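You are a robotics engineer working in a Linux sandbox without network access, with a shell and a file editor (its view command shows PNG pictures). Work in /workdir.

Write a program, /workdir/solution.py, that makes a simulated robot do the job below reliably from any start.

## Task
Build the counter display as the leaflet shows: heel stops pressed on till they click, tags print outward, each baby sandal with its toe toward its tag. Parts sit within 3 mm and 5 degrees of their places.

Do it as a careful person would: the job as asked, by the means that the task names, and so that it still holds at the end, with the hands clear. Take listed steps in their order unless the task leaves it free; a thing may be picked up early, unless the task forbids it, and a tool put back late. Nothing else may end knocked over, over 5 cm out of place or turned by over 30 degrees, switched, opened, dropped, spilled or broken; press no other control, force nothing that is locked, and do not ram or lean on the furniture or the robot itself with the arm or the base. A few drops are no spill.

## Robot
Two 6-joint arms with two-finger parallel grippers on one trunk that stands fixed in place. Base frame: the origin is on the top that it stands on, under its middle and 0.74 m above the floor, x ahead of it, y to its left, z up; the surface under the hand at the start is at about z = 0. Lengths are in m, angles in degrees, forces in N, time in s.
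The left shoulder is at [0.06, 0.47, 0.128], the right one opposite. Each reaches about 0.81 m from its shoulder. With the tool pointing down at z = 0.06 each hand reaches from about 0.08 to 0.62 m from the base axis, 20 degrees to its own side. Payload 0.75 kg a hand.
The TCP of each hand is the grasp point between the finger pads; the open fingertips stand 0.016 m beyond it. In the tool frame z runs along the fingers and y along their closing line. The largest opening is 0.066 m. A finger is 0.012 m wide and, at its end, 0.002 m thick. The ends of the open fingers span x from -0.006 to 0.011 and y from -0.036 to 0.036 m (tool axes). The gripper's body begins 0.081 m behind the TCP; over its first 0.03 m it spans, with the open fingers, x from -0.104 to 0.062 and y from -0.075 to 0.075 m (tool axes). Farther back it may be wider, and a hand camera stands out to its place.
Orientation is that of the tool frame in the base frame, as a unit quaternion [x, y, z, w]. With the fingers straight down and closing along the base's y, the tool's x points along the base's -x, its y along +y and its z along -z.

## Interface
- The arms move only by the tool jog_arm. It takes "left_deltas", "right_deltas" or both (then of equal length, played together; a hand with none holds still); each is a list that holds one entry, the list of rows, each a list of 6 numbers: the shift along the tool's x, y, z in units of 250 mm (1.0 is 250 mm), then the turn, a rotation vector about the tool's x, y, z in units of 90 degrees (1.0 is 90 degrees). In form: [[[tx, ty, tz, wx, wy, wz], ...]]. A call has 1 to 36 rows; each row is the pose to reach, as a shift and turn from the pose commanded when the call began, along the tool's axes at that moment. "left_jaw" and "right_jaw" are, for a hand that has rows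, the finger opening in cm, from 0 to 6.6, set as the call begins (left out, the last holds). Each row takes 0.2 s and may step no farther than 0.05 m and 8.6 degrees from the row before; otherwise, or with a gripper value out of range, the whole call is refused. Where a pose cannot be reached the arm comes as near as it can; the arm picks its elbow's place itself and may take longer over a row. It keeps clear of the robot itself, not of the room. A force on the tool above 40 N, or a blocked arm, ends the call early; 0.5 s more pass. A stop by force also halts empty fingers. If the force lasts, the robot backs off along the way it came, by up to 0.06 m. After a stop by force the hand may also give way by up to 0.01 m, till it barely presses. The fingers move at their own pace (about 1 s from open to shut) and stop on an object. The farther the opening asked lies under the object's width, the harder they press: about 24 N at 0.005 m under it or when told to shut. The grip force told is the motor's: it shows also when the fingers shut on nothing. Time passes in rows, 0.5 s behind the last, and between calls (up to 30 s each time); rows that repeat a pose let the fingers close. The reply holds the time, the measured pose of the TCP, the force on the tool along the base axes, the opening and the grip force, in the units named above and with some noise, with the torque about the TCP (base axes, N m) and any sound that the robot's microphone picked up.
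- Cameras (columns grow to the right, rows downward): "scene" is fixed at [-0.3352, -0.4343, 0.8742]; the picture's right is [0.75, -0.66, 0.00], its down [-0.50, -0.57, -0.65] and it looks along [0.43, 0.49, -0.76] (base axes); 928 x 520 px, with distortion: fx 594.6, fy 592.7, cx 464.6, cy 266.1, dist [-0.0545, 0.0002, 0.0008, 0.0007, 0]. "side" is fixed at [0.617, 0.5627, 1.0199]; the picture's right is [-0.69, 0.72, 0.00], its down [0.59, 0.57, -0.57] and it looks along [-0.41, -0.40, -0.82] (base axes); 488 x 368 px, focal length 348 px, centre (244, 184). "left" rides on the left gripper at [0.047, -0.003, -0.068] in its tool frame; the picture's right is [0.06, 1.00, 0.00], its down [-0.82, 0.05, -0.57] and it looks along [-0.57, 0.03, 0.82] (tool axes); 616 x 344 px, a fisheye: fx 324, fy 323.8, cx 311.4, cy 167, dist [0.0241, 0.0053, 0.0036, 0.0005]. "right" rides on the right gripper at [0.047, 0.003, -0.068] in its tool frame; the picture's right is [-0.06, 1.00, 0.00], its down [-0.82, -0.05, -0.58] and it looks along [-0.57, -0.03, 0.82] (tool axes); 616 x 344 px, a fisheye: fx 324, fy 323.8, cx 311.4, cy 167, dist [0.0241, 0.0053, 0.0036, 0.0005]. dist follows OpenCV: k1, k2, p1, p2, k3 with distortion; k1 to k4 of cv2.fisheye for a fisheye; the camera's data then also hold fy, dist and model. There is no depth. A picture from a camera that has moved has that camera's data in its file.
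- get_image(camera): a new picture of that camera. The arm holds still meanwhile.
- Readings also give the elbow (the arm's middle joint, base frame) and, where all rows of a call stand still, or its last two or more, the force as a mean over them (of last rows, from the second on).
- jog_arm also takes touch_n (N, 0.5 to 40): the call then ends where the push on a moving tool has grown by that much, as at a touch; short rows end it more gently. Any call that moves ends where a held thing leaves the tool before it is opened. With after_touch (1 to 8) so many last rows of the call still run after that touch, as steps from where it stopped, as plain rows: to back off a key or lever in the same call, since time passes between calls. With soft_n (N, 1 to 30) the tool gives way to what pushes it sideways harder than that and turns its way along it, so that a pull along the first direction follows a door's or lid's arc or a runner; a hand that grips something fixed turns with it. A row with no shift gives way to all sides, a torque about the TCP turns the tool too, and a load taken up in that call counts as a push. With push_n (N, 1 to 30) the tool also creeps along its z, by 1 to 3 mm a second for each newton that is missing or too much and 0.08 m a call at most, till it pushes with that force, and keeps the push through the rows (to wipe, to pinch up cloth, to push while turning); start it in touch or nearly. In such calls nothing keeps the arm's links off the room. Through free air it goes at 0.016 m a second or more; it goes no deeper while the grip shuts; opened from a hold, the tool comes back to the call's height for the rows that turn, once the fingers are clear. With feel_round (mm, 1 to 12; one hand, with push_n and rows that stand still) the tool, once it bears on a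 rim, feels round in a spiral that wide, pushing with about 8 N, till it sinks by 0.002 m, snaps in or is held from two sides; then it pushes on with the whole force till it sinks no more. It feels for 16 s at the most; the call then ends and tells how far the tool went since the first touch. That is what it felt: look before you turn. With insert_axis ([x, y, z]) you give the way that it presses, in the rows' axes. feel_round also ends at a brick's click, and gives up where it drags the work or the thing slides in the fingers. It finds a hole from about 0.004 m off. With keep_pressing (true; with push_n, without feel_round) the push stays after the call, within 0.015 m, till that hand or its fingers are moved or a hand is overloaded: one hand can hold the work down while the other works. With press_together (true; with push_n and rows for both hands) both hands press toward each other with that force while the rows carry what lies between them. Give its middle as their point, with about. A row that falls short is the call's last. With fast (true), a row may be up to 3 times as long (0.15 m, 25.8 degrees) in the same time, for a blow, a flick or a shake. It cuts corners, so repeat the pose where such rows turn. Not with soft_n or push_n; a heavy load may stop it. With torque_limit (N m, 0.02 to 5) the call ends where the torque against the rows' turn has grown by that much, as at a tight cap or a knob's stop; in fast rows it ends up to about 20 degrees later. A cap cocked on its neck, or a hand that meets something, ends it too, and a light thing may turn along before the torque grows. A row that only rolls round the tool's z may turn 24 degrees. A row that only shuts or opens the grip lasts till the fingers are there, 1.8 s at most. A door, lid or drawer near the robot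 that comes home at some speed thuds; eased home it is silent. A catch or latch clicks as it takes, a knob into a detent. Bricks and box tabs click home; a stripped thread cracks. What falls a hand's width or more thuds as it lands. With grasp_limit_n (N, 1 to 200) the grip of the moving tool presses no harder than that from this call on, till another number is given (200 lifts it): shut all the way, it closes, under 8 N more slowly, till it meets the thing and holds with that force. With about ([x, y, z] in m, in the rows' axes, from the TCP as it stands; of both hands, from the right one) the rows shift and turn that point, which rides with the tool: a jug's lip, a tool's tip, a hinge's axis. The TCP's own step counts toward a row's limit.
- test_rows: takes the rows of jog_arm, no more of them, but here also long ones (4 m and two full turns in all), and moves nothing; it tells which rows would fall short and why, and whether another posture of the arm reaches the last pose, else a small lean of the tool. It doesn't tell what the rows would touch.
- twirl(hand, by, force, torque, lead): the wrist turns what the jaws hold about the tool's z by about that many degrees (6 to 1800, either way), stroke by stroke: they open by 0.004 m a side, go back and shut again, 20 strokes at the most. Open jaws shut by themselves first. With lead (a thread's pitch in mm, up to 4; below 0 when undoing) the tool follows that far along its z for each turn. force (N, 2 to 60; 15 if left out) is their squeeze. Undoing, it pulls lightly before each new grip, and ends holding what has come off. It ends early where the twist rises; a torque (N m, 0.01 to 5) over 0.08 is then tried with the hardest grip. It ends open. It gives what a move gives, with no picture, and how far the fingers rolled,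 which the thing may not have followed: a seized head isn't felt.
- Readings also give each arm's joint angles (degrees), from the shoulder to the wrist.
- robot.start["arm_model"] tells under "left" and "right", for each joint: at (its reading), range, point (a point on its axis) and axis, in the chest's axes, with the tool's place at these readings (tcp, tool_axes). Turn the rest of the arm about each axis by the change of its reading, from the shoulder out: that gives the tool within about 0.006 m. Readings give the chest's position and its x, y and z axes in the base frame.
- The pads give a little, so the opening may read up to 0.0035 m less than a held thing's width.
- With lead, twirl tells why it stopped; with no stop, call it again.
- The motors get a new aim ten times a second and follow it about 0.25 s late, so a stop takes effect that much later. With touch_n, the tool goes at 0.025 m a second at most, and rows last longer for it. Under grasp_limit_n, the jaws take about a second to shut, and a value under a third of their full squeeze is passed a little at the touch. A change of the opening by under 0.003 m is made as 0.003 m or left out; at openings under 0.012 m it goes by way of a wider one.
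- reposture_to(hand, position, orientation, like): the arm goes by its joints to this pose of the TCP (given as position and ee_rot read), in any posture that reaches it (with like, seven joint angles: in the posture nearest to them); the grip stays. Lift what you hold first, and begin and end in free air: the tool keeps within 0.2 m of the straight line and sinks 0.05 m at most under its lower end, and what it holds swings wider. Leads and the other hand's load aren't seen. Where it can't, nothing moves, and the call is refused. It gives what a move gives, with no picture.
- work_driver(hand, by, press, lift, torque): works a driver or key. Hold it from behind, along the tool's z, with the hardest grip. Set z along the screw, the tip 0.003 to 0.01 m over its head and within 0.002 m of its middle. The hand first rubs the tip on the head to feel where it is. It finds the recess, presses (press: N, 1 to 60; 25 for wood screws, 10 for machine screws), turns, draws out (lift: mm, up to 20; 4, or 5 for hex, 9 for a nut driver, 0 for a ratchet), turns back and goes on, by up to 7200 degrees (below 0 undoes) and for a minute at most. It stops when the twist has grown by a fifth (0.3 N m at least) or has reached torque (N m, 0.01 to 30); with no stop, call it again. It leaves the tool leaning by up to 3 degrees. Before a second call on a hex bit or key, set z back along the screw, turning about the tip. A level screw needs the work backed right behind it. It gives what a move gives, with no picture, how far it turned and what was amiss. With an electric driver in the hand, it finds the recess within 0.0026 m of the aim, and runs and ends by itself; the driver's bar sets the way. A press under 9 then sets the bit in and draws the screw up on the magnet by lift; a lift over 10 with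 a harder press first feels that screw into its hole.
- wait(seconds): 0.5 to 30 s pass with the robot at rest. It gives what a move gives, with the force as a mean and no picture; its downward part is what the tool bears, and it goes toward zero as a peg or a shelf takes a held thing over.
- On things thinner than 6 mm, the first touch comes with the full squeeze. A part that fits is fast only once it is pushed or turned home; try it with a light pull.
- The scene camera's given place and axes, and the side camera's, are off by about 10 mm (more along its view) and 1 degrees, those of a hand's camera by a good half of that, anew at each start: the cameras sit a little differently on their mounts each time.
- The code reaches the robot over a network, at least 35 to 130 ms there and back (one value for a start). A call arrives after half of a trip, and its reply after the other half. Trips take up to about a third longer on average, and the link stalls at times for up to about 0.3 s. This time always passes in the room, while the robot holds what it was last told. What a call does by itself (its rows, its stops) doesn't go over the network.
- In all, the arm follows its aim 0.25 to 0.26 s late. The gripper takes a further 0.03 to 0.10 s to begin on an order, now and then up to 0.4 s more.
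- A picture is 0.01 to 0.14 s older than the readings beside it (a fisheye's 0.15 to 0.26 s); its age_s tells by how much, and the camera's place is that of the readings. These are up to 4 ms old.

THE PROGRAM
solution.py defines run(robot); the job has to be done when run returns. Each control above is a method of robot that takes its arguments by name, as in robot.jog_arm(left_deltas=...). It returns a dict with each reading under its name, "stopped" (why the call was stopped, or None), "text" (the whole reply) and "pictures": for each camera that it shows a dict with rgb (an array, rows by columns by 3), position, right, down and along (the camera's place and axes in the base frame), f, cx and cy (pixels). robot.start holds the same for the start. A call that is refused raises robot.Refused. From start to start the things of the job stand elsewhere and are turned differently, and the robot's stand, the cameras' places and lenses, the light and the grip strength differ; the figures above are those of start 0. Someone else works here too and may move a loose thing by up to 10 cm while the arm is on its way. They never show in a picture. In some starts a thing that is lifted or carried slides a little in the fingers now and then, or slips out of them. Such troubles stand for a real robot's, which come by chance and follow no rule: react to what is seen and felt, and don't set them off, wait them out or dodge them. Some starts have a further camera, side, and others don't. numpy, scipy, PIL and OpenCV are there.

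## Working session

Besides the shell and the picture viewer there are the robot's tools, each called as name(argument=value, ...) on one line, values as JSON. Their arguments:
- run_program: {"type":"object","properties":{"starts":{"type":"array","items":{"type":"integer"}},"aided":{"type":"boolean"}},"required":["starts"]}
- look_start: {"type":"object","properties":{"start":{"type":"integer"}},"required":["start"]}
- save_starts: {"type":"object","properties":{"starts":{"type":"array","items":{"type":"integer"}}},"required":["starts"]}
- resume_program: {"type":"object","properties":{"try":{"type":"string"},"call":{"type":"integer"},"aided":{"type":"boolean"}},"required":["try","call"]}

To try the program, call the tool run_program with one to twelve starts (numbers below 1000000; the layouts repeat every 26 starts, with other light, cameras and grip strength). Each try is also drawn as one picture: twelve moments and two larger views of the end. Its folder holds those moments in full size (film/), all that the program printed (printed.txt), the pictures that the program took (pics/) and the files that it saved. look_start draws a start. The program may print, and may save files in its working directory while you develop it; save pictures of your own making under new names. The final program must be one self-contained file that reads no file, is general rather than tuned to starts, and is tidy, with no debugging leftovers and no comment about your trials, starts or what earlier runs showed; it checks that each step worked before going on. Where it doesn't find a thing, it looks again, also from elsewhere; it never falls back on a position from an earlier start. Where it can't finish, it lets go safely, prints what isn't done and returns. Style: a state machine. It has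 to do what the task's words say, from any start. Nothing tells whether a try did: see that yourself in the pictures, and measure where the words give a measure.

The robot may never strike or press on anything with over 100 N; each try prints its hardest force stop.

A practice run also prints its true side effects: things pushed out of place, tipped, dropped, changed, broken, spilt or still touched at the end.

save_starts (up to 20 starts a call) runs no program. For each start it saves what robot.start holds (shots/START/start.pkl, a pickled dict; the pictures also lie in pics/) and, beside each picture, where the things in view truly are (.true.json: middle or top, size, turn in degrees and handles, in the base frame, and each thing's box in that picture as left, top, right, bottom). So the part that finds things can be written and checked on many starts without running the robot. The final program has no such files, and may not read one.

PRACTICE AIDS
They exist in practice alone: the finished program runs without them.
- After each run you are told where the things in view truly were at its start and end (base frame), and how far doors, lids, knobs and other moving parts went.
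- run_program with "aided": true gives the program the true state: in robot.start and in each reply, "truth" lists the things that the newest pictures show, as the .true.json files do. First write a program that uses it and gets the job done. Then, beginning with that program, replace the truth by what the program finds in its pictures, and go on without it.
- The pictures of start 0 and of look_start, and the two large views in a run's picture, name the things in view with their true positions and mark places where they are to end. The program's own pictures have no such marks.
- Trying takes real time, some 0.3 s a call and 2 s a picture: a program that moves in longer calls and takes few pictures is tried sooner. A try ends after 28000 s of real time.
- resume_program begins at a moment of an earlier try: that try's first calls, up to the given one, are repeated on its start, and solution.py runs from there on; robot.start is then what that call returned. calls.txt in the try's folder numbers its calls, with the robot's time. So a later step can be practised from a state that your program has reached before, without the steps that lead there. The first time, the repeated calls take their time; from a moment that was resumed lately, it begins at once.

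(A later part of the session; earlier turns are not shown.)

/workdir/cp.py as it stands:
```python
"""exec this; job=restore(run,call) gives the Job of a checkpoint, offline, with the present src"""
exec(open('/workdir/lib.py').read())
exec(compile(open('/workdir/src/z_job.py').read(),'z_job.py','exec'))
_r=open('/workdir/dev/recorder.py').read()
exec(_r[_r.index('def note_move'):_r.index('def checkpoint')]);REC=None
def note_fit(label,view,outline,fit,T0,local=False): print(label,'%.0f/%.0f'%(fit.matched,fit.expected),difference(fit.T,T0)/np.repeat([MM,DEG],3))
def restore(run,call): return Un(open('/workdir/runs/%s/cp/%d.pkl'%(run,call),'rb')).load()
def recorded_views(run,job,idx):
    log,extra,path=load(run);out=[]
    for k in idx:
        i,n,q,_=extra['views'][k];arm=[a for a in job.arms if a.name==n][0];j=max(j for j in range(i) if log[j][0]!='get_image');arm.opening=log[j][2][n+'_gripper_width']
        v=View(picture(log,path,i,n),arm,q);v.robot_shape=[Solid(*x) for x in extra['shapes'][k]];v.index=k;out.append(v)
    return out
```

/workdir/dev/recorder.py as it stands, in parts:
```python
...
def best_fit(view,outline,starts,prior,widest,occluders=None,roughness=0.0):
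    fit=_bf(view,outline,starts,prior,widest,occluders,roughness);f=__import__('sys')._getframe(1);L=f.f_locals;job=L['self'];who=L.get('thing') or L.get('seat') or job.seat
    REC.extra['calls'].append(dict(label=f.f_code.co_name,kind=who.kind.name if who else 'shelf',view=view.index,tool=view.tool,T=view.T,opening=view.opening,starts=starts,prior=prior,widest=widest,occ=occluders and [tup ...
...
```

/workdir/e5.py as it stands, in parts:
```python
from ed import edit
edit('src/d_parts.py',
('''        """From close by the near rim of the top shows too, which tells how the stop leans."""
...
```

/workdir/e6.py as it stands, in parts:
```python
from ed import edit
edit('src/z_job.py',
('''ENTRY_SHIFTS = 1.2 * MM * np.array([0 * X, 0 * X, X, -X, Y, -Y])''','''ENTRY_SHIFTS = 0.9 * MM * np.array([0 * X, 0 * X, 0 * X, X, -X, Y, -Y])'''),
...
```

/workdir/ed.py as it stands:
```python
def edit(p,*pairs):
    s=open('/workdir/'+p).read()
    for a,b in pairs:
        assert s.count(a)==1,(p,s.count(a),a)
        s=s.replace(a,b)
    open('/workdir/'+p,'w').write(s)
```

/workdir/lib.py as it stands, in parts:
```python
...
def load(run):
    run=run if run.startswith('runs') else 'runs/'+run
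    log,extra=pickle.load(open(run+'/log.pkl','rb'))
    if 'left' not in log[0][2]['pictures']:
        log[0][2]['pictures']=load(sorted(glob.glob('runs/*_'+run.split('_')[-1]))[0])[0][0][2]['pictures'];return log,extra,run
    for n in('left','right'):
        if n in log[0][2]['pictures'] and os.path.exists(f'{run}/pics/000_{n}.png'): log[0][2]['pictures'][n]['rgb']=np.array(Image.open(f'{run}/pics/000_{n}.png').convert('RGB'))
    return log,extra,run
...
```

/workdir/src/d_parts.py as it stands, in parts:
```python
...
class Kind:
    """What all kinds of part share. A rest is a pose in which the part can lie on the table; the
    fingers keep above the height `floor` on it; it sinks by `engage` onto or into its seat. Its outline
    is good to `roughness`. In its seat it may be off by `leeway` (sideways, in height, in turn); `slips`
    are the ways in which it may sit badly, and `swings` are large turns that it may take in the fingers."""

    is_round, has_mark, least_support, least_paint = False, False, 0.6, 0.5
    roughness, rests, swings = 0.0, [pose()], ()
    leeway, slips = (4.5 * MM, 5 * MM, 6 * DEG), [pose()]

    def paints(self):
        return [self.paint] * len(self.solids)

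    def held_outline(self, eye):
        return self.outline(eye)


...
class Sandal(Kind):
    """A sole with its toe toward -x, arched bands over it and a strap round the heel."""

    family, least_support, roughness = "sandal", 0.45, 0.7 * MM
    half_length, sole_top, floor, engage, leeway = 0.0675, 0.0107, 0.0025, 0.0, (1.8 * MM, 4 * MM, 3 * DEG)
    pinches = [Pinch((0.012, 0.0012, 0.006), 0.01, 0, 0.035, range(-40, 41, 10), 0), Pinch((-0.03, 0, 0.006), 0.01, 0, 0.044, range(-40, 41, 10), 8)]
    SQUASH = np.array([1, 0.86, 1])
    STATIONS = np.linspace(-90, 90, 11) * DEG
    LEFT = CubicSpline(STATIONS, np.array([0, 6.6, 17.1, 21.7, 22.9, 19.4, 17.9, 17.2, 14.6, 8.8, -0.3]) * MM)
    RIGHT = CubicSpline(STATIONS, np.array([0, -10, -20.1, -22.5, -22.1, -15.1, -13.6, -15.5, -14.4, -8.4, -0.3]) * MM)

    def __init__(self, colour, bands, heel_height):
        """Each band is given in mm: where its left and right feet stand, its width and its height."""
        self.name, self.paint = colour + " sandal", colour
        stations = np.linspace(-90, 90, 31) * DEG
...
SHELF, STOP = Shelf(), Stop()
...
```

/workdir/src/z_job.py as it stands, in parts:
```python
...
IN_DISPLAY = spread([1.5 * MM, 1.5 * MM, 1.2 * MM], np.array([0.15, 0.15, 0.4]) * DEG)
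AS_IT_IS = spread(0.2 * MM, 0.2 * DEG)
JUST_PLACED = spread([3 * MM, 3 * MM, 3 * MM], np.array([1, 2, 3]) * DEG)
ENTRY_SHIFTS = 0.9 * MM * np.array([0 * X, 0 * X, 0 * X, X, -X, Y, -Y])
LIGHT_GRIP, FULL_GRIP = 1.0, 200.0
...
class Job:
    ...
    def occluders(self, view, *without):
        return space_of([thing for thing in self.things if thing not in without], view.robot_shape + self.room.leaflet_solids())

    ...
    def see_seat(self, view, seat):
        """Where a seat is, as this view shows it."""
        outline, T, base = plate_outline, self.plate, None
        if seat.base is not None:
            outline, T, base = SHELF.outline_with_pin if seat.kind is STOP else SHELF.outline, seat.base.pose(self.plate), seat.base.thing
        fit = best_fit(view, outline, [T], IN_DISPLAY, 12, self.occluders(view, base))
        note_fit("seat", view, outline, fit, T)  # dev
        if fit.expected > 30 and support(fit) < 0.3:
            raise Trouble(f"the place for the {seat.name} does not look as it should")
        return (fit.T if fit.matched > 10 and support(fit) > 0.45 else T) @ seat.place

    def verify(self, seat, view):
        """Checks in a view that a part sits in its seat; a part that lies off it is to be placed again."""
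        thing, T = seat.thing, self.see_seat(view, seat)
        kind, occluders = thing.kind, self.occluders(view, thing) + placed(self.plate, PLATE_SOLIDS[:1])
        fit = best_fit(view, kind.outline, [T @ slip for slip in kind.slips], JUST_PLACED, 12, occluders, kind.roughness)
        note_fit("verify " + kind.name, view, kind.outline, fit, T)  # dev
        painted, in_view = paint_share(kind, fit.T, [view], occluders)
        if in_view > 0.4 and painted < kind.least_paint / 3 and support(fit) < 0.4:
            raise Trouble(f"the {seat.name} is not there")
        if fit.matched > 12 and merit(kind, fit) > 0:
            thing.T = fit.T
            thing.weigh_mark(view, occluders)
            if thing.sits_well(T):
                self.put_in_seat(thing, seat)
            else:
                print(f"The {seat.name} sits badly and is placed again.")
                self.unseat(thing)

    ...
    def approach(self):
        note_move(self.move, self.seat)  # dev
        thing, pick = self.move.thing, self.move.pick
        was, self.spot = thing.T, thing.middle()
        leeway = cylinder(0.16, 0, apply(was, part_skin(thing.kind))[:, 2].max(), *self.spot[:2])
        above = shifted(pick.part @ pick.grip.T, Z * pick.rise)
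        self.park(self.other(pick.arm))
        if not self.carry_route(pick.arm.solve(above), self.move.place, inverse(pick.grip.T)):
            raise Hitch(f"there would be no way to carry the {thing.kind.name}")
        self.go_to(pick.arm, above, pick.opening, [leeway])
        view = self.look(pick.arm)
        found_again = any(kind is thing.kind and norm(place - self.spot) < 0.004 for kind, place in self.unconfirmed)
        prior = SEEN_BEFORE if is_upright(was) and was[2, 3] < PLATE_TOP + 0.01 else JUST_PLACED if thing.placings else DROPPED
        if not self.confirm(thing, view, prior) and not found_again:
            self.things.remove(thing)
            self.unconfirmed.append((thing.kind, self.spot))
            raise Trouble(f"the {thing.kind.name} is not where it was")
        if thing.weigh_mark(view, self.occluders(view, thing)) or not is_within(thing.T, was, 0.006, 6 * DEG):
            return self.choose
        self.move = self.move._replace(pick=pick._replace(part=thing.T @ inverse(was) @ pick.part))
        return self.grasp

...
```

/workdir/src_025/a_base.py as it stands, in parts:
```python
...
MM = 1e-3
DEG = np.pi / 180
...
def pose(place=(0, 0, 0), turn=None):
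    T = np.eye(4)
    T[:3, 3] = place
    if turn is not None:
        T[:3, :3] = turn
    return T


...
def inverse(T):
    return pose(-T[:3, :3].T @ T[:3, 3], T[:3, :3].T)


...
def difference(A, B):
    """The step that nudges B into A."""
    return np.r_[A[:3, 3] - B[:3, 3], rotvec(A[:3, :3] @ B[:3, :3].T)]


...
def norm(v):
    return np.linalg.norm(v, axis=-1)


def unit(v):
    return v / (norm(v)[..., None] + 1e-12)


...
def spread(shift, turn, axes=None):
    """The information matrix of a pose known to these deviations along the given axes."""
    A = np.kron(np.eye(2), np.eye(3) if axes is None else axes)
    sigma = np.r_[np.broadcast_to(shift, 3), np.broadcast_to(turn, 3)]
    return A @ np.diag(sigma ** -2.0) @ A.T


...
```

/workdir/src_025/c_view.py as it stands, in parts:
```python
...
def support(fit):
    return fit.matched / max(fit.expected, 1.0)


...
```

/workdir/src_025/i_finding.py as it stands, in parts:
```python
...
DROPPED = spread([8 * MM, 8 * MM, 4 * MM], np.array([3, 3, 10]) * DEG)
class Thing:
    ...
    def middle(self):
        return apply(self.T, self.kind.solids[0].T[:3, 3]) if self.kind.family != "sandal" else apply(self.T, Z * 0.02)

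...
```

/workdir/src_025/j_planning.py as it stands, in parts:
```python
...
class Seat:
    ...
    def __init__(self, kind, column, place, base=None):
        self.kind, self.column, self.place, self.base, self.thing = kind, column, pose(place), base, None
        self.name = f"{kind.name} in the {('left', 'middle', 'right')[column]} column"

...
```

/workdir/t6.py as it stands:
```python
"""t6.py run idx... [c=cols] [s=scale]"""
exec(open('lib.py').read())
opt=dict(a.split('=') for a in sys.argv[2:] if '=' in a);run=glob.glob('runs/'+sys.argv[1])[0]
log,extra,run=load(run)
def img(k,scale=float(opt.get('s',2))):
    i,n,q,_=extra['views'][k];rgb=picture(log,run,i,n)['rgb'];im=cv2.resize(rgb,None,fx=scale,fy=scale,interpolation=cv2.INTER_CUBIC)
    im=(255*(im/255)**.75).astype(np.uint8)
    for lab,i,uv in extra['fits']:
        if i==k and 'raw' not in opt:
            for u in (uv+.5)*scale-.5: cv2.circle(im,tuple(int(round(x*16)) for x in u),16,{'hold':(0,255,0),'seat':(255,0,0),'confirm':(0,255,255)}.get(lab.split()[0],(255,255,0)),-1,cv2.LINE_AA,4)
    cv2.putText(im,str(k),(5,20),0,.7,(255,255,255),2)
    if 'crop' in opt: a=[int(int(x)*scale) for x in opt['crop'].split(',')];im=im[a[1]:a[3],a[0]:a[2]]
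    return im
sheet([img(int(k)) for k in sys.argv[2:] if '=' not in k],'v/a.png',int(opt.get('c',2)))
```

```bash
cd /workdir && python3 -c "
import json
t=json.load(open('shots/6/pics/000_scene.true.json'));print(t.keys())
for x in t['things']:
    if 'sandal' in x['name'] or 'shelf' in x['name']: print(x)
"; cat dev/recorder.py; cat build.py; cat /tmp/t4a.txt
```

```text
dict_keys(['time_s', 'things'])
{'name': 'display shelf', 'centre': [0.318, 0.285, 0.009], 'size': [0.058, 0.176, 0.017], 'yaw': -95.0, 'tilt': 0, 'foot_top_z': [0.0, 0.017], 'box': [380, 268, 456, 325]}
{'name': 'baby sandal', 'centre': [0.212, -0.204, 0.028], 'size': [0.047, 0.135, 0.055], 'yaw': -70.0, 'tilt': 0, 'foot_top_z': [0.0, 0.055], 'box': [529, 160, 581, 186]}
{'name': 'display shelf', 'centre': [0.262, 0.39, 0.009], 'size': [0.058, 0.176, 0.017], 'yaw': -80.0, 'tilt': 0, 'foot_top_z': [0.0, 0.017], 'box': [368, 320, 457, 371]}
{'name': 'baby sandal', 'centre': [0.145, -0.354, 0.024], 'size': [0.048, 0.135, 0.047], 'yaw': 79.0, 'tilt': 0, 'foot_top_z': [0.0, 0.048], 'box': [579, 138, 624, 166]}
{'name': 'display shelf', 'centre': [0.34, 0.586, 0.009], 'size': [0.058, 0.176, 0.017], 'yaw': 40.0, 'tilt': 0, 'foot_top_z': [0.0, 0.017], 'box': [302, 362, 336, 456]}
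{'name': 'baby sandal', 'centre': [0.197, -0.103, 0.027], 'size': [0.047, 0.135, 0.054], 'yaw': -95.0, 'tilt': 0, 'foot_top_z': [0.0, 0.054], 'box': [520, 181, 570, 218]}
import pickle, traceback, time as _time, os, re, copy
np.set_printoptions(precision=1, suppress=True, linewidth=200)
RESUME=None;STOP_AFTER=None;VERBOSE=False
def show(T): return '(%.1f %.1f %.1f | %s)'%(*(T[:3,3]*1e3),' '.join('%.1f'%a for a in Rotation.from_matrix(T[:3,:3]).as_euler('xyz',True)))
class Recorder:
    def __init__(s, robot):
        s.robot=robot; s.Refused=robot.Refused; s.start=robot.start; s.log=[('start',{},s.slim(robot.start))]; s.extra={'views':[],'shapes':[],'fits':[],'calls':[]}; s.t=0; s.notes=open('notes.txt','w'); s.count=0; s.base=0
    def slim(s, r):
        r=dict(r); r['pictures']={k:{a:b for a,b in p.items() if a!='rgb'} for k,p in r.get('pictures',{}).items()}; return r
    def __getattr__(s, name):
        f=getattr(s.robot,name)
        def call(**k):
            r=f(**k); s.log.append((name,k,s.slim(r))); s.t=r.get('t',s.t)
            if r.get('stopped') or heard(r): note('  !',name,r.get('stopped'),heard(r))
            return r
        return call
    def save(s): pickle.dump((s.log,s.extra),open('log.pkl','wb'))
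def heard(r): return ' '.join(l for l in r.get('text','').splitlines() if re.search('sound|heard|click|thud',l))
def note(*a): print('%d t%.0f'%(len(REC.log)-1+REC.base,REC.t),*a,file=REC.notes,flush=True)
def note_view(v):
    v.index=len(REC.extra['views']);REC.extra['views'].append((len(REC.log)-1,v.arm.name,v.q,''));REC.extra['shapes'].append([tuple(s) for s in v.robot_shape])
def note_fit(label,view,outline,fit,T0,local=False):
    d=difference(fit.T,T0)
    if local: d=np.r_[d[:3]@T0[:3,:3],d[3:]@T0[:3,:3]]
    note('  %s v%d %.0f/%.0f'%(label,view.index,fit.matched,fit.expected),d/np.repeat([MM,DEG],3))
    REC.extra['fits'].append((label,view.index,view.project(apply(fit.T,np.vstack([e.points for e in outline(apply(inverse(fit.T),view.eye))])))))
def note_move(m,seat):
    tl=lambda b:round(np.degrees(np.arccos(min(1,-(b.part@b.grip.T)[2,2]))))
    note('MOVE',m.thing.kind.name,show(m.thing.T),'->',seat.name if m.seat else 'relay '+show(m.place.part),m.pick.arm.name,'tilt',tl(m.pick),tl(m.place),'open %.0f'%(m.pick.opening*1e3),'cost %.1f %.1f'%(m.pick.cost,m.place.cost))
KINDS={k.name:k for k in POSTS+[SHELF,STOP]+TAGS+SANDALS}
class Pk(pickle.Pickler):
    def persistent_id(s,o):
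        if isinstance(o,Kind): return o.name
        if o is REC: return 'REC'
        if isinstance(o,type) and o.__name__ in globals() and globals()[o.__name__] is o and o.__module__==Job.__module__: return 'class '+o.__name__
class Un(pickle.Unpickler):
    def persistent_load(s,k): return REC if k=='REC' else globals()[k[6:]] if k.startswith('class ') else KINDS[k]
def checkpoint(job):
    os.makedirs('cp',exist_ok=True);keep=job.views;job.views=[]
    try: Pk(open('cp/%d.pkl'%(len(REC.log)-1+REC.base),'wb')).dump(job)
    finally: job.views=keep
    REC.extra.update(plate=job.plate,faults={a.name:a.fault for a in job.arms},leaflet=job.room.leaflet,things=[(t.kind.name,t.T) for t in job.things])
    REC.save()
    if STOP_AFTER is not None and sum(s.is_done() for s in job.seats)>=STOP_AFTER: raise KeyboardInterrupt
_bf=best_fit
def best_fit(view,outline,starts,prior,widest,occluders=None,roughness=0.0):
    fit=_bf(view,outline,starts,prior,widest,occluders,roughness);f=__import__('sys')._getframe(1);L=f.f_locals;job=L['self'];who=L.get('thing') or L.get('seat') or job.seat
    REC.extra['calls'].append(dict(label=f.f_code.co_name,kind=who.kind.name if who else 'shelf',view=view.index,tool=view.tool,T=view.T,opening=view.opening,starts=starts,prior=prior,widest=widest,occ=occluders and [tuple(s) for s in occluders.solids],fit=tuple(fit),hold=job.hold,grip=job.move and job.move.pick.grip.T,outline=getattr(outline,'__name__',''),call=len(REC.log)-1));return fit
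_init=Job.__init__
def _restore(job,robot):
    if RESUME is None: return _init(job,robot)
    old=Un(open('/workdir/runs/%s/cp/%d.pkl'%RESUME,'rb')).load();REC.base=RESUME[1]
    job.__dict__.update(old.__dict__);job.__dict__.setdefault('searches',0)
    for t in job.things: t.__dict__.setdefault('placings',0);t.__dict__.setdefault('studies',0)
Job.__init__=_restore
_run=run
def run(robot):
    global REC
    REC=Recorder(robot)
    try: _run(REC)
    except KeyboardInterrupt: pass
    except Exception: traceback.print_exc(file=__import__('sys').stdout);note(traceback.format_exc())
    note('END cpu %.0f'%_time.process_time());REC.save()
"""build.py dev [K=V | file.py ...] | final"""
import glob,sys,re,base64,zlib
mode=sys.argv[1] if len(sys.argv)>1 else 'dev'
s=''.join(open(f).read() for f in sorted(glob.glob('/workdir/src/[a-z]_*.py')))
if mode=='final': s=''.join(l for l in s.splitlines(True) if not l.rstrip().endswith('# dev'))
else: s+='\n\n'+open('/workdir/dev/recorder.py').read()+'\n'+'\n'.join(open(a).read() if a.endswith('.py') else a for a in sys.argv[2:])
open('/workdir/solution.py','w').write(s.rstrip('\n')+'\n')
compile(s,'solution.py','exec');print(len(s.splitlines()),'lines')
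6 (303.0 100.0  7s relays 4 
2 (303.0 -100.0 4s relays 2 ta0:r19(2+5)
8 (303.0 50.0 0 11s relays 5 
24 (303.0 0.0 0. 8s relays 3 
11 (303.0 0.0 0. 9s relays 5 
10 (303.0 100.0  11s relays 4 
```

```bash
cd /workdir && python3 t6.py 025_start104 130 147 146 165 166 164 s=1.5 c=2
```

```text
(no output)
```

View /workdir/v/a.png

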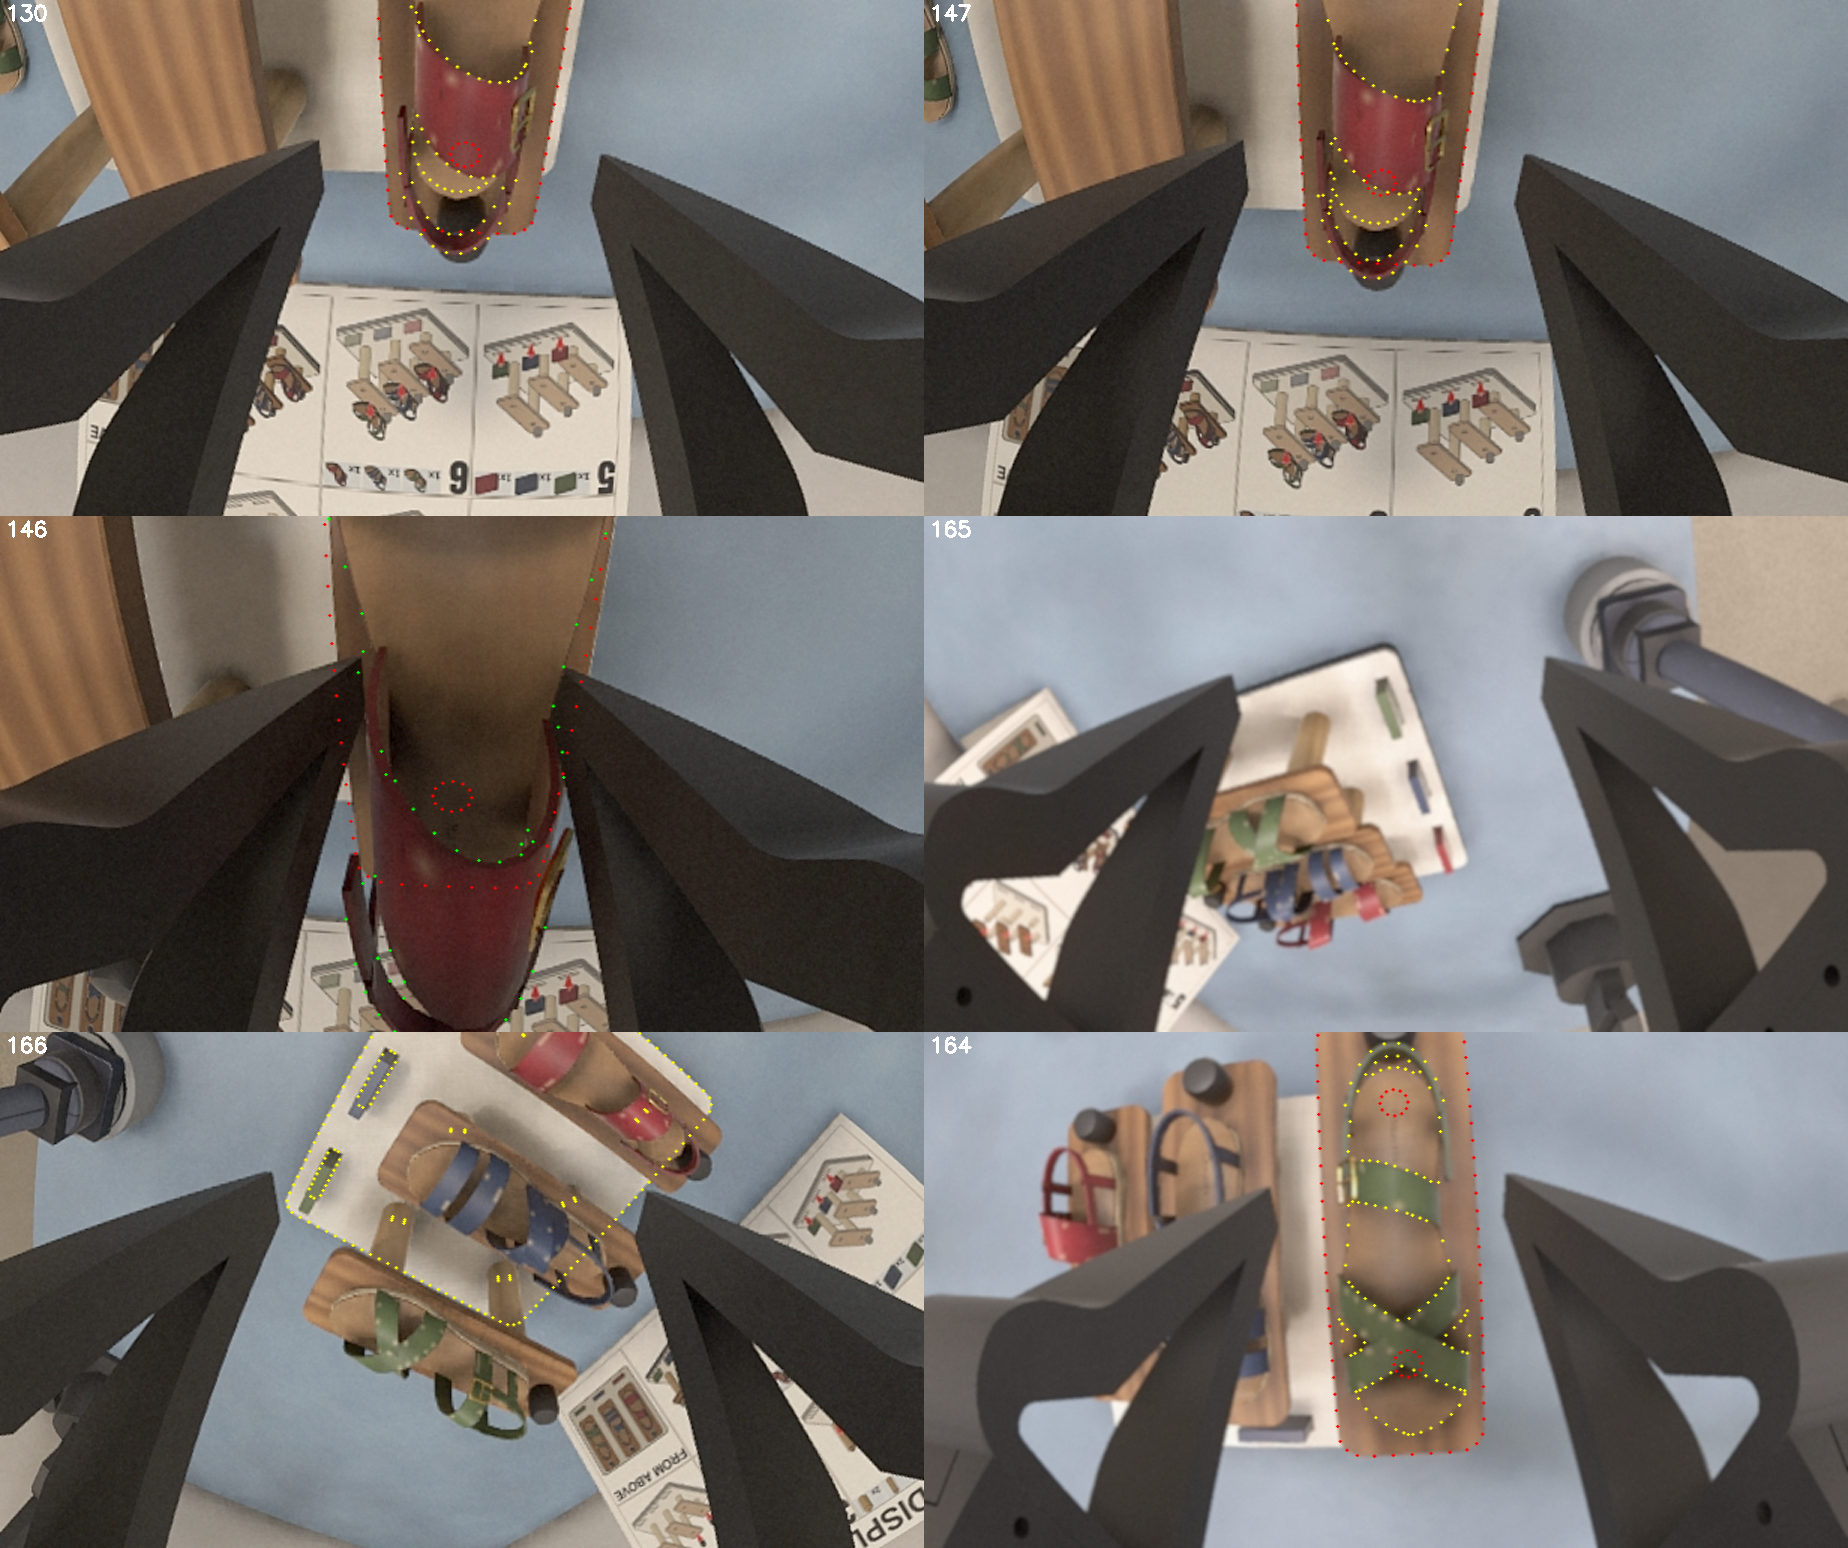

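```bash
cd /workdir && cat > t41.py <<'EOF'
exec(open('cp.py').read())
np.set_printoptions(precision=1,suppress=True,linewidth=200,sign=' ',floatmode='fixed')
def note_fit(*a): pass
U=np.repeat([MM,DEG],3)
FLAT=spread([3*MM,3*MM,.3*MM],np.array([.2,.2,3])*DEG)
for run in sys.argv[1:]:
    cps=sorted(int(f[:-4]) for f in os.listdir('runs/%s/cp'%run));job=restore(run,cps[-1]);log,extra,path=load(run)
    n=len(extra['views'])
    for seat in job.seats[-3:]:
        if seat.thing is None: continue
        last=[c for c in extra['calls'] if c['label']=='verify' and c['kind']==seat.kind.name][-1]['view']
        print(run,seat.kind.name)
        for v in recorded_views(run,job,[last,n-2,n-1]):
            T0=seat.base.pose(job.plate)
            sf=best_fit(v,SHELF.outline,[T0],IN_DISPLAY,12,job.occluders(v,seat.base.thing))
            T=sf.T@seat.place;occ=job.occluders(v,seat.thing)
            a=best_fit(v,seat.kind.outline,[T],JUST_PLACED,12,occ,seat.kind.roughness)
            b=best_fit(v,seat.kind.outline,[T],FLAT,12,occ,seat.kind.roughness)
            ray=unit(seat.thing.middle()-v.eye)
            if a.expected>15: print('   v%d d%.0f tilt%.0f shelf %.0f/%.0f'%(v.index,norm(seat.thing.middle()-v.eye)/MM,np.degrees(np.arccos(-ray[2])),sf.matched,sf.expected),(difference(sf.T,T0)/U)[:3],'free %.0f/%.0f'%(a.matched,a.expected),(difference(a.T,T)/U)[[0,1,2,5]],'flat %.0f'%b.matched,(difference(b.T,T)/U)[[0,1,5]])
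EOF
python3 t41.py 025_start104 025_start106 025_start160 024_start131 024_start138
```

```text
025_start104 red sandal
   v147 d140 tilt12 shelf 32/32 [ 0.3  0.9  0.5] free 42/63 [ 0.6 -1.3  1.9 -0.3] flat 43 [ 2.0 -1.3 -0.3]
   v165 d485 tilt54 shelf 11/12 [-1.1  0.1 -0.2] free 60/69 [ 3.5 -0.1 -0.3 -0.7] flat 60 [ 3.4 -0.4 -0.8]
   v166 d282 tilt19 shelf 44/44 [ 0.5  1.0  0.2] free 70/89 [ 2.4 -1.1  0.3 -0.7] flat 66 [ 2.0 -1.1 -0.7]
025_start104 blue sandal
   v160 d129 tilt11 shelf 29/29 [ 0.5 -0.4  0.6] free 37/60 [-0.2  0.5 -0.1  0.3] flat 34 [-0.5  0.5  0.3]
   v165 d405 tilt52 shelf 8/12 [-1.5  0.9  0.2] free 95/105 [ 1.8 -0.9 -0.2 -0.2] flat 93 [ 1.6 -0.8 -0.3]
   v166 d267 tilt30 shelf 24/31 [ 0.6  0.5 -0.3] free 132/156 [-0.5 -1.1 -0.5 -0.7] flat 128 [-0.7 -0.6 -0.6]
025_start104 green sandal
   v164 d162 tilt1 shelf 58/58 [ 0.1 -0.6  0.2] free 79/106 [ 0.7  0.1  0.6 -0.5] flat 80 [ 0.6  0.4 -0.5]
   v165 d332 tilt49 shelf 21/21 [ 0.6 -0.3  0.0] free 56/81 [ 1.2  1.2 -1.0 -0.5] flat 58 [ 0.8  0.4 -0.7]
   v166 d282 tilt46 shelf 37/39 [ 0.1 -0.5  0.4] free 103/127 [ 1.1 -0.3  0.1 -0.2] flat 102 [ 1.0 -0.3 -0.3]
025_start106 red sandal
   v139 d142 tilt13 shelf 31/31 [-0.5 -0.1 -0.1] free 40/59 [-0.3  0.9  0.9  1.0] flat 40 [ 0.3  0.8  1.1]
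   v148 d295 tilt30 shelf 32/40 [-0.4  0.1 -0.2] free 94/115 [ 0.9  1.5 -1.0  0.5] flat 90 [ 0.3  0.8  0.7]
   v149 d321 tilt30 shelf 33/36 [-0.3 -1.0  0.1] free 96/115 [ 0.6 -0.8 -1.1  0.8] flat 87 [ 0.3  0.1  0.9]
025_start106 blue sandal
   v143 d132 tilt13 shelf 36/36 [ 0.9  0.3 -0.0] free 35/63 [ 0.0 -0.3 -0.4 -1.4] flat 36 [-0.3  0.2 -1.7]
   v148 d236 tilt21 shelf 34/35 [ 1.0  0.1  0.2] free 122/144 [-0.9  0.0 -0.9 -1.2] flat 119 [-0.9 -0.1 -1.3]
   v149 d342 tilt45 shelf 32/33 [ 0.8 -0.5  0.2] free 105/125 [-0.2 -0.8 -0.9 -0.9] flat 105 [-0.6 -0.2 -1.1]
025_start106 green sandal
   v147 d139 tilt14 shelf 36/36 [ 0.7  0.0  0.4] free 51/83 [-0.4  0.3  0.2 -0.6] flat 53 [-0.5  0.5 -0.6]
   v148 d203 tilt24 shelf 18/18 [ 0.6  0.2 -0.0] free 97/127 [-0.9  0.8  0.7 -1.0] flat 90 [-0.9  0.6 -1.0]
   v149 d385 tilt58 shelf 21/23 [ 0.1 -0.5  0.5] free 86/100 [-0.9  0.4  0.6 -1.0] flat 84 [-0.5 -0.1 -0.7]
025_start160 red sandal
   v143 d143 tilt19 shelf 21/21 [ 0.5  0.6  0.2] free 39/61 [-0.6  0.8 -0.3 -0.2] flat 38 [-1.0  0.5 -0.1]
   v152 d344 tilt42 shelf 16/16 [-0.5  1.1  0.4] free 95/106 [-1.1 -0.0 -0.4 -0.2] flat 95 [-1.2 -0.4 -0.1]
   v153 d314 tilt30 shelf 31/39 [-0.2  0.4  0.0] free 86/114 [-0.1 -0.7 -0.1  0.8] flat 83 [-0.4 -0.3  0.9]
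025_start160 blue sandal
   v147 d131 tilt18 shelf 31/31 [-0.1  0.0  0.4] free 41/73 [ 0.6 -0.4 -0.8 -0.5] flat 41 [-0.2 -0.4 -0.5]
   v152 d268 tilt35 shelf 26/30 [-0.5 -0.1  0.2] free 128/153 [-0.6 -0.8  0.3 -0.2] flat 130 [-0.7 -0.8 -0.1]
   v153 d329 tilt44 shelf 38/39 [-0.2 -0.2  0.2] free 128/150 [-0.1 -1.2 -0.6 -0.4] flat 127 [-0.4 -0.7 -0.6]
025_start160 green sandal
   v151 d140 tilt11 shelf 31/31 [ 0.9 -0.1  0.6] free 56/74 [-1.0 -0.2  0.6 -1.0] flat 52 [-0.9  0.1 -1.1]
   v152 d205 tilt25 shelf 33/33 [ 0.1 -0.5  0.2] free 98/133 [ 0.2  1.4 -0.6 -1.4] flat 97 [-0.5  0.9 -1.2]
   v153 d367 tilt57 shelf 36/39 [ 0.4 -0.0  0.2] free 105/122 [-0.5  0.0  0.3 -0.8] flat 106 [-0.4 -0.3 -1.1]
024_start131 red sandal
   v127 d141 tilt16 shelf 28/28 [ 0.7 -0.0  0.5] free 44/64 [-1.4  0.3  0.6  0.8] flat 45 [-0.9  0.6  0.7]
   v138 d275 tilt17 shelf 57/57 [ 0.8 -0.1  0.0] free 65/86 [-0.8  0.3  0.4  0.1] flat 59 [-1.1  0.4  0.2]
   v139 d511 tilt58 shelf 10/10 [-0.1  0.1  0.0] free 48/51 [-0.8  0.8  0.0  0.1] flat 48 [-0.8  0.4  0.4]
024_start131 blue sandal
   v132 d112 tilt42 shelf 10/10 [ 0.3 -1.1  0.4] free 26/41 [ 0.9  1.0 -0.4 -1.1] flat 25 [ 0.2  1.0 -1.0]
   v138 d256 tilt27 shelf 34/45 [ 0.3 -0.1  0.3] free 132/158 [-0.2 -1.1 -0.8 -0.8] flat 129 [-0.4 -0.7 -0.7]
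   v139 d425 tilt56 shelf 8/11 [-1.5  0.6  0.3] free 57/59 [ 1.7 -0.8  0.1 -1.2] flat 55 [ 1.6 -0.6 -1.0]
024_start131 green sandal
   v137 d129 tilt26 shelf 15/15 [ 0.3 -0.6 -0.1] free 44/57 [-0.0  0.8  0.8  0.3] flat 44 [ 0.7  0.9  0.3]
   v138 d269 tilt44 shelf 37/39 [ 0.4 -0.9  0.1] free 92/122 [ 0.4 -1.0 -0.7  0.6] flat 88 [-0.2 -0.1  0.3]
   v139 d343 tilt53 shelf 30/33 [-1.2  0.1 -0.2] free 101/125 [-0.4 -0.7  1.7  0.0] flat 98 [ 0.5  1.0 -0.2]
024_start138 red sandal
   v152 d152 tilt12 shelf 25/25 [-0.2 -0.7  0.4] free 36/56 [-0.2 -0.7  0.9  0.2] flat 37 [ 0.4 -0.9  0.4]
   v162 d446 tilt50 shelf 17/17 [ 0.0 -0.7 -0.3] free 92/109 [ 1.2  0.5 -1.3 -0.8] flat 90 [ 0.0 -0.5 -0.7]
   v163 d280 tilt15 shelf 48/48 [-0.1 -0.8 -0.0] free 57/69 [ 0.1 -0.7  0.3  0.2] flat 55 [ 0.4 -0.8  0.0]
024_start138 blue sandal
   v156 d125 tilt41 shelf 1/1 [-0.0  0.1 -0.0] free 28/40 [ 1.4  1.3  0.0 -1.0] flat 25 [ 2.0  0.5 -0.0]
   v162 d387 tilt50 shelf 37/39 [ 0.4  0.1 -0.4] free 114/142 [ 0.6  0.6 -0.8  0.2] flat 110 [ 0.4  0.4  0.3]
   v163 d261 tilt26 shelf 38/45 [ 0.7 -0.6  0.0] free 129/155 [-0.1 -0.2 -0.1  0.3] flat 129 [-0.3  0.0  0.3]
024_start138 green sandal
   v161 d146 tilt25 shelf 28/28 [ 0.6  0.8  0.3] free 43/62 [-0.4 -0.1 -0.4 -0.1] flat 41 [-1.1 -0.2 -0.1]
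   v162 d342 tilt51 shelf 9/11 [ 0.1  0.0  0.1] free 31/56 [-1.6  0.7 -2.1  0.4] flat 34 [ 0.1  1.2 -0.3]
   v163 d274 tilt43 shelf 38/39 [ 0.5  0.3  0.2] free 96/117 [-0.8 -1.8 -0.5  0.3] flat 91 [-1.4 -1.0 -0.0]
```

```bash
cd /workdir && cat src/i_finding.py; grep -B3 -A6 "not where it was" runs/025_start106/notes.txt runs/025_start160/notes.txt -h | grep -v "still\|miss " | cut -c1-200
```

```text
# ---------------------------------------------------------------- finding the parts

LEVELS = (0.007, 0.016, 0.028)
PAINTS = ("wood", "red", "green", "blue", "black")
ROUGHLY_ON_TABLE = spread([8 * MM, 8 * MM, 0.7 * MM], np.array([0.1, 0.1, 10]) * DEG)
DROPPED = spread([8 * MM, 8 * MM, 4 * MM], np.array([3, 3, 10]) * DEG)


class Thing:
    """A part and where it is believed to be. Its seat is its place in the display, once it is there."""

    def __init__(self, kind, T):
        self.kind, self.T, self.seat, self.evidence, self.failed_grips = kind, T, None, 0.0, []
        self.is_judged, self.has_clicked, self.placings, self.studies = False, False, 0, 0

    def solids(self):
        return placed(self.T, self.kind.solids)

    def middle(self):
        return apply(self.T, self.kind.solids[0].T[:3, 3]) if self.kind.family != "sandal" else apply(self.T, Z * 0.02)

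    def sits_well(self, T):
        """Whether the part lies near enough to this pose; the demand eases with each placing."""
        miss, (sideways, height, turn) = abs(difference(self.T, T)), np.array(self.kind.leeway) * (0.9 + 0.1 * self.placings)
        return norm(miss[:2]) < sideways and miss[2] < height and miss[3:5 if self.kind.is_round else 6].max() < turn

    def needs_study(self):
        return self.kind.has_mark and self.evidence < 1.9 and self.studies < 2

    def weigh_mark(self, view, occluders):
        """Adds what a view tells about the part's front and back; tells whether that turned it round."""
        if self.kind.has_mark:
            self.evidence += self.kind.mark(view, self.T, occluders)[0]
        turned = self.evidence < 0
        if turned:
            self.T, self.evidence = self.T @ pose(turn=rot_z(np.pi)), -self.evidence
        return turned


def space_of(things, more=()):
    return Space([solid for thing in things for solid in thing.solids()] + list(more))


def body_points(kind):
    """Points well inside a part's solids that show its main paint."""
    corners = np.array(list(itertools.product((-0.5, 0.5), (-0.5, 0.5), (-0.7, -0.25, 0.25, 0.7))))
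    if kind.family == "sandal":
        return np.vstack([((a + b) / 2)[4:-4] for a, b in kind.ribbons[:-3]])
    return apply(kind.solids[0].T, corners * kind.solids[0].half)


def paint_share(kind, T, views, occluders):
    """How much of a part at this pose shows its paint, and how much of it is in view."""
    points, painted, seen = apply(T, body_points(kind)), 0.0, 0
    for view in views:
        uv = view.project(points)
        clear = view.is_clear(uv) & ~(occluders + view.robot_shape).hides(view.eye, points)
        painted, seen = painted + view.sample(view.feature(kind.paint), uv)[clear].sum(), seen + clear.sum()
    return painted / max(seen, 1), seen / len(points)


def best_views(views, place, occluders, count):
    """The views that show a place nearest and least hidden."""
    points, ranks = place + 0.02 * np.array([X, -X, Y, -Y, Z]), []
    for view in views:
        clear = view.is_clear(view.project(points))
        if clear.any():
            clear &= ~(occluders + view.robot_shape).hides(view.eye, points)
        ranks.append(clear.mean() ** 2 / norm(place - view.eye))
    return [views[k] for k in np.argsort(ranks)[::-1][:count] if ranks[k] > 0.3]


class PaintMaps:
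    """For each paint and level over the ground, the share of the views that see this paint there."""

    def __init__(self, views, hiding, ground):
        self.ground = ground.T[2, 3] + ground.half[2]
        self.is_over = Space([ground]).distances(GRID.reshape(-1, 3) + Z * self.ground).reshape(GRID.shape[:2]) < MM
        self.maps = np.zeros((len(LEVELS),) + GRID.shape[:2] + (len(PAINTS),), np.float32)
        self.weight = np.zeros((len(LEVELS),) + GRID.shape[:2], np.float32)
        for view in views:
            depth = view.depth_image(hiding + view.robot_shape, 2 * MM)
            distance = norm(GRID - view.eye)
            worth = (view.eye[2] > 0.3 * distance) / np.maximum(distance, 0.2) ** 2
            paints = np.dstack([view.feature(paint) for paint in PAINTS])
            for k, z in enumerate(LEVELS):
                image, clear = from_above(view, paints, self.ground + z, depth)
                self.maps[k] += image * (clear * worth)[..., None]
                self.weight[k] += clear * worth
        self.maps /= self.weight[..., None] + 1e-6
        self.weight = (self.weight > 0).astype(np.float32)

    def guesses(self, kind, rest, count):
        """The poses at which a part in this rest fits the maps best."""
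        size = int(max(norm(apply(rest @ s.T, s.half * [1, 1, k])[:2]) for s in kind.solids for k in (1, -1)) / CELL) + 6
        cells = np.stack(np.meshgrid(*[np.arange(-size, size + 1) * CELL] * 2, [0.0], indexing="ij"), -1).reshape(-1, 3)
        upright = rest[2, 2] > 0.9
        yaws = [0.0] if kind.is_round and upright else np.arange(0, 180 if kind.has_mark and upright else 360, 10) * DEG
        scores = []
        for yaw in yaws:
            space = Space(placed(pose(turn=rot_z(yaw)) @ rest, kind.solids))
            terms = {1: [0, 0], -1: [0, 0]}
            for k, z in enumerate(LEVELS):
                distances = space.distances(cells + Z * z)
                for paint in set(kind.paints()):
                    inside = ramp(distances[np.array(kind.paints()) == paint].min(0), 1.5 * MM, -1.5 * MM)
                    ring = ramp(abs(distances.min(0) - 0.009), 0.006, 0.003)
                    for sign, kernel in ((1, inside), (-1, ring)) if inside.sum() > 2 else ():
                        kernel = kernel.reshape(2 * size + 1, -1).astype(np.float32)
                        terms[sign][0] += cv2.filter2D(self.maps[k, ..., PAINTS.index(paint)], -1, kernel)
                        terms[sign][1] += 0.8 * cv2.filter2D(self.weight[k], -1, kernel) + 0.2 * kernel.sum()
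            scores.append(sum(sign * total / area for sign, (total, area) in terms.items()))
        best, turn = np.max(scores, 0), np.argmax(scores, 0)
        peaks = np.argwhere((best >= cv2.dilate(best, np.ones((5, 5)))) & (best > 0.12) & self.is_over)
        peaks = sorted(map(tuple, peaks), key=lambda at: -best[at])[:count]
        return [pose(GRID[at] + Z * self.ground, rot_z(yaws[turn[at]])) @ rest for at in peaks]


def merit(kind, fit):
    return (fit.matched - kind.least_support * fit.expected) / (fit.expected + 15)


def is_still_there(thing, views, occluders):
    """Whether the views show the part where it is believed to be, or cannot tell; follows a loose one that has shifted a little."""
    kind, near = thing.kind, best_views([view for view in views if norm(view.eye - thing.middle()) < 0.45], thing.middle(), occluders, 3)
    painted, in_view = paint_share(kind, thing.T, near, occluders)
    if in_view < 0.7:
        return True
    fit = fit_outline(near, kind.outline, thing.T, ROUGHLY_ON_TABLE if thing.T[2, 3] < PLATE_TOP else DROPPED, (4, 2, 2), occluders)
    note("   still", kind.name, "%.0f/%.0f paint %.2f view %.1f" % (fit.matched, fit.expected, painted, in_view), difference(fit.T, thing.T) / np.repeat([MM, DEG], 3))  # dev
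    if thing.seat is not None:
        return painted > kind.least_paint / 3 or support(fit) > 0.4
    if merit(kind, fit) > 0 and norm(fit.T[:3, 3] - thing.T[:3, 3]) > 3 * MM:
        thing.T = fit.T
    return support(fit) > 0.7 * kind.least_support and painted > kind.least_paint / 2


def find_near(views, kind, T, occluders):
    """Seeks a part that has been dropped onto this pose; None if it is not there."""
    near = best_views(views, Thing(kind, T).middle(), occluders, 3)
    starts = [shifted(T @ slip, 0.007 * way) for slip in kind.slips for way in (0 * X, X, -X, Y, -Y, Z)]
    fits = [fit_outline(near, kind.outline, start, DROPPED, (10, 6, 3, 2), occluders) for start in starts if near]
    fit = max(fits, key=partial(merit, kind), default=None)
    if fit is None or merit(kind, fit) < 0.05 or paint_share(kind, fit.T, near, occluders)[0] < kind.least_paint:
        return None
    return Thing(kind, fit.T)


def find_parts(views, wanted, known, fixed, ground=TABLE, fallen=False):
    """Seeks parts of the wanted kinds (a list with repeats) on top of a solid, among the known things and fixed solids."""
    found, wanted = [], list(wanted)
    maps = PaintMaps(views, space_of(known, fixed), ground)
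    for family in ("shelf", "sandal", "post", "tag", "stop"):
        occluders, options = space_of(known + found, fixed), []
        for kind in dict.fromkeys(kind for kind in wanted if kind.family == family):
            count = 16 if family == "post" else 3 + 2 * wanted.count(kind)
            for T in (T for rest in kind.rests[:None if fallen else 1] for T in maps.guesses(kind, rest, count)):
                for start in [T] + [T @ pose(turn=rot_z(np.pi))] * (family == "sandal"):
                    thing = Thing(kind, start)
                    near = best_views(views, thing.middle(), occluders, 5)
                    if near and occluders.gap(apply(start, body_points(kind))) > -2 * MM and paint_share(kind, start, near, occluders)[0] > kind.least_paint / 2:
                        thing.T = fit_outline(near, kind.outline, start, ROUGHLY_ON_TABLE, (8, 5, 3, 2), occluders).T
                        options.append((thing, near))
        while options:
            occluders, rated = space_of(known + found, fixed), []
            for thing, near in options:
                if thing.kind in wanted and occluders.gap(apply(thing.T, body_points(thing.kind))) > 0:
                    fit = fit_outline(near, thing.kind.outline, thing.T, ROUGHLY_ON_TABLE, (2,), occluders)
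                    thing.T, painted = fit.T, paint_share(thing.kind, fit.T, near, occluders)[0]
                    rated.append((merit(thing.kind, fit) * (painted > thing.kind.least_paint), thing, near))
            rated.sort(key=lambda entry: -entry[0])
            if not rated or rated[0][0] <= 0:
                break
            _, thing, near = rated[0]
            found.append(thing)
            wanted.remove(thing.kind)
            options = [entry[1:] for entry in rated[1:]]
    for thing in found:
        occluders = space_of([other for other in known + found if other is not thing], fixed)
        for view in views:
            thing.weigh_mark(view, occluders + view.robot_shape)
    return found


245 t420   verify medium post v50 15/16 [ 0.3 -0.1 -0.   0.1 -0.2  0. ]
245 t420 MOVE tall post (417.3 152.9 0.6 | -0.1 -0.1 -1.3) -> tall post in the right column left tilt 60 60 open 40 cost 1.5 1.3
249 t430   confirm v51 0/0 [0. 0. 0. 0. 0. 0.]
249 t430 TROUBLE the tall post is not where it was
258 t445   plate v52 27/27 [-0.1  0.2 -0.  -0.  -0.  -0.3]
--
291 t502   verify tall post v57 11/16 [ 0.3 -0.8  0.3  0.1 -0.1 -0. ]
291 t502 MOVE tall post (436.3 208.0 0.4 | 0.0 -0.0 -7.1) -> tall post in the right column left tilt 45 45 open 40 cost 1.0 0.8
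294 t511   confirm v58 12/13 [-0.1  0.4 -0.2 -0.   0.  -0. ]
294 t511 TROUBLE the tall post is not where it was
303 t525   plate v60 25/25 [-0.2 -0.2  0.  -0.  -0.  -0.2]
303 t525 found [('tall post', '(437.5 206.4 -0.7 | 0.1 -0.0 -9.4)')]
303 t525 MOVE tall post (437.5 206.4 -0.7 | 0.1 -0.0 -9.4) -> tall post in the right column left tilt 45 45 open 40 cost 1.0 0.8
--
455 t718   verify shelf v87 34/44 [ 0.3  0.3  1.1 -0.3  1.5  0.7]
455 t718 MOVE heel stop (498.8 -230.4 -0.8 | 0.0 -0.0 0.2) -> heel stop in the right column right tilt 10 10 open 34 cost 0.4 0.0
458 t724   confirm v88 0/29 [0. 0. 0. 0. 0. 0.]
458 t724 TROUBLE the heel stop is not where it was
470 t742 found [('heel stop', '(548.6 -295.9 -0.4 | 0.0 -0.0 0.0)')]
```

```bash
cd /workdir && python3 - <<'EOF'
from ed import edit
edit('src/z_job.py',("""JUST_PLACED = spread([3 * MM, 3 * MM, 3 * MM], np.array([1, 2, 3]) * DEG)
""",""),
("""        return (fit.T if fit.matched > 10 and support(fit) > 0.45 else T) @ seat.place
""","""        if fit.matched > 10 and support(fit) > 0.45:
            seat.seen_off[view.arm] = fit.T @ inverse(T)
        return seat.seen_off.get(view.arm, pose()) @ T @ seat.place
"""),
("for slip in kind.slips], JUST_PLACED, 12","for slip in kind.slips], kind.just_placed, 12"),
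("else JUST_PLACED if thing.placings else DROPPED","else thing.kind.just_placed if thing.placings else DROPPED"))
edit('src/j_planning.py',("""        self.name = f"{kind.name} in the""","""        self.seen_off = {}  # for each arm, how far off its camera last saw the seat
        self.name = f"{kind.name} in the"""))
edit('src/d_parts.py',("""    leeway, slips = (4.5 * MM, 5 * MM, 6 * DEG), [pose()]
""","""    leeway, slips = (4.5 * MM, 5 * MM, 6 * DEG), [pose()]
    just_placed = spread(3 * MM, np.array([1, 2, 3]) * DEG)
"""),("""    SQUASH = np.array""","""    just_placed = spread(np.array([3, 3, 0.3]) * MM, np.array([0.2, 0.2, 3]) * DEG)
    SQUASH = np.array"""))
edit('dev/recorder.py',("    for t in job.things: t.__dict__","    for t in job.seats: t.__dict__.setdefault('seen_off',{})\n    for t in job.things: t.__dict__"))
EOF
python3 t6.py 025_start106 51 58 59 60 s=1.2 c=2; sed -n '/^249 /,/^262 /p;/^294 /,/^310 /p' runs/025_start106/notes.txt | cut -c1-180 | grep -v "still [^t]\|miss"
```

```text
249 t430   confirm v51 0/0 [0. 0. 0. 0. 0. 0.]
249 t430 TROUBLE the tall post is not where it was
258 t445   plate v52 27/27 [-0.1  0.2 -0.  -0.  -0.  -0.3]
258 t445    still tall post 128/131 paint 1.00 view 2.0 [ 0.2 -0.7 -0.2 -0.  -0.   0.6]
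258 t445 found [('tall post', '(418.2 152.5 -0.3 | 0.1 -0.0 5.0)')]
258 t445 MOVE tall post (418.2 152.5 -0.3 | 0.1 -0.0 5.0) -> tall post in the right column left tilt 60 60 open 40 cost 1.5 1.3
261 t455   confirm v54 10/15 [ 0.6  2.1  0.7 -0.  -0.  -0. ]
262 t456   down 62 [-0.2 -0.3 -0.1] 1.8
294 t511   confirm v58 12/13 [-0.1  0.4 -0.2 -0.   0.  -0. ]
294 t511 TROUBLE the tall post is not where it was
303 t525   plate v60 25/25 [-0.2 -0.2  0.  -0.  -0.  -0.2]
303 t525 found [('tall post', '(437.5 206.4 -0.7 | 0.1 -0.0 -9.4)')]
303 t525 MOVE tall post (437.5 206.4 -0.7 | 0.1 -0.0 -9.4) -> tall post in the right column left tilt 45 45 open 40 cost 1.0 0.8
306 t535   confirm v61 14/16 [-1.3  1.9  0.9 -0.  -0.  -0. ]
307 t536   down 63 [ 0.1 -1.1  1.5] 3.7
308 t538   down 54 [-0.2 -0.2 -2.3] 3.1
309 t539   down 6 [-0.   0.2  0.7] 2.0
310 t541   down 0 [ 0.5  0.  -0.3] 2.6
```

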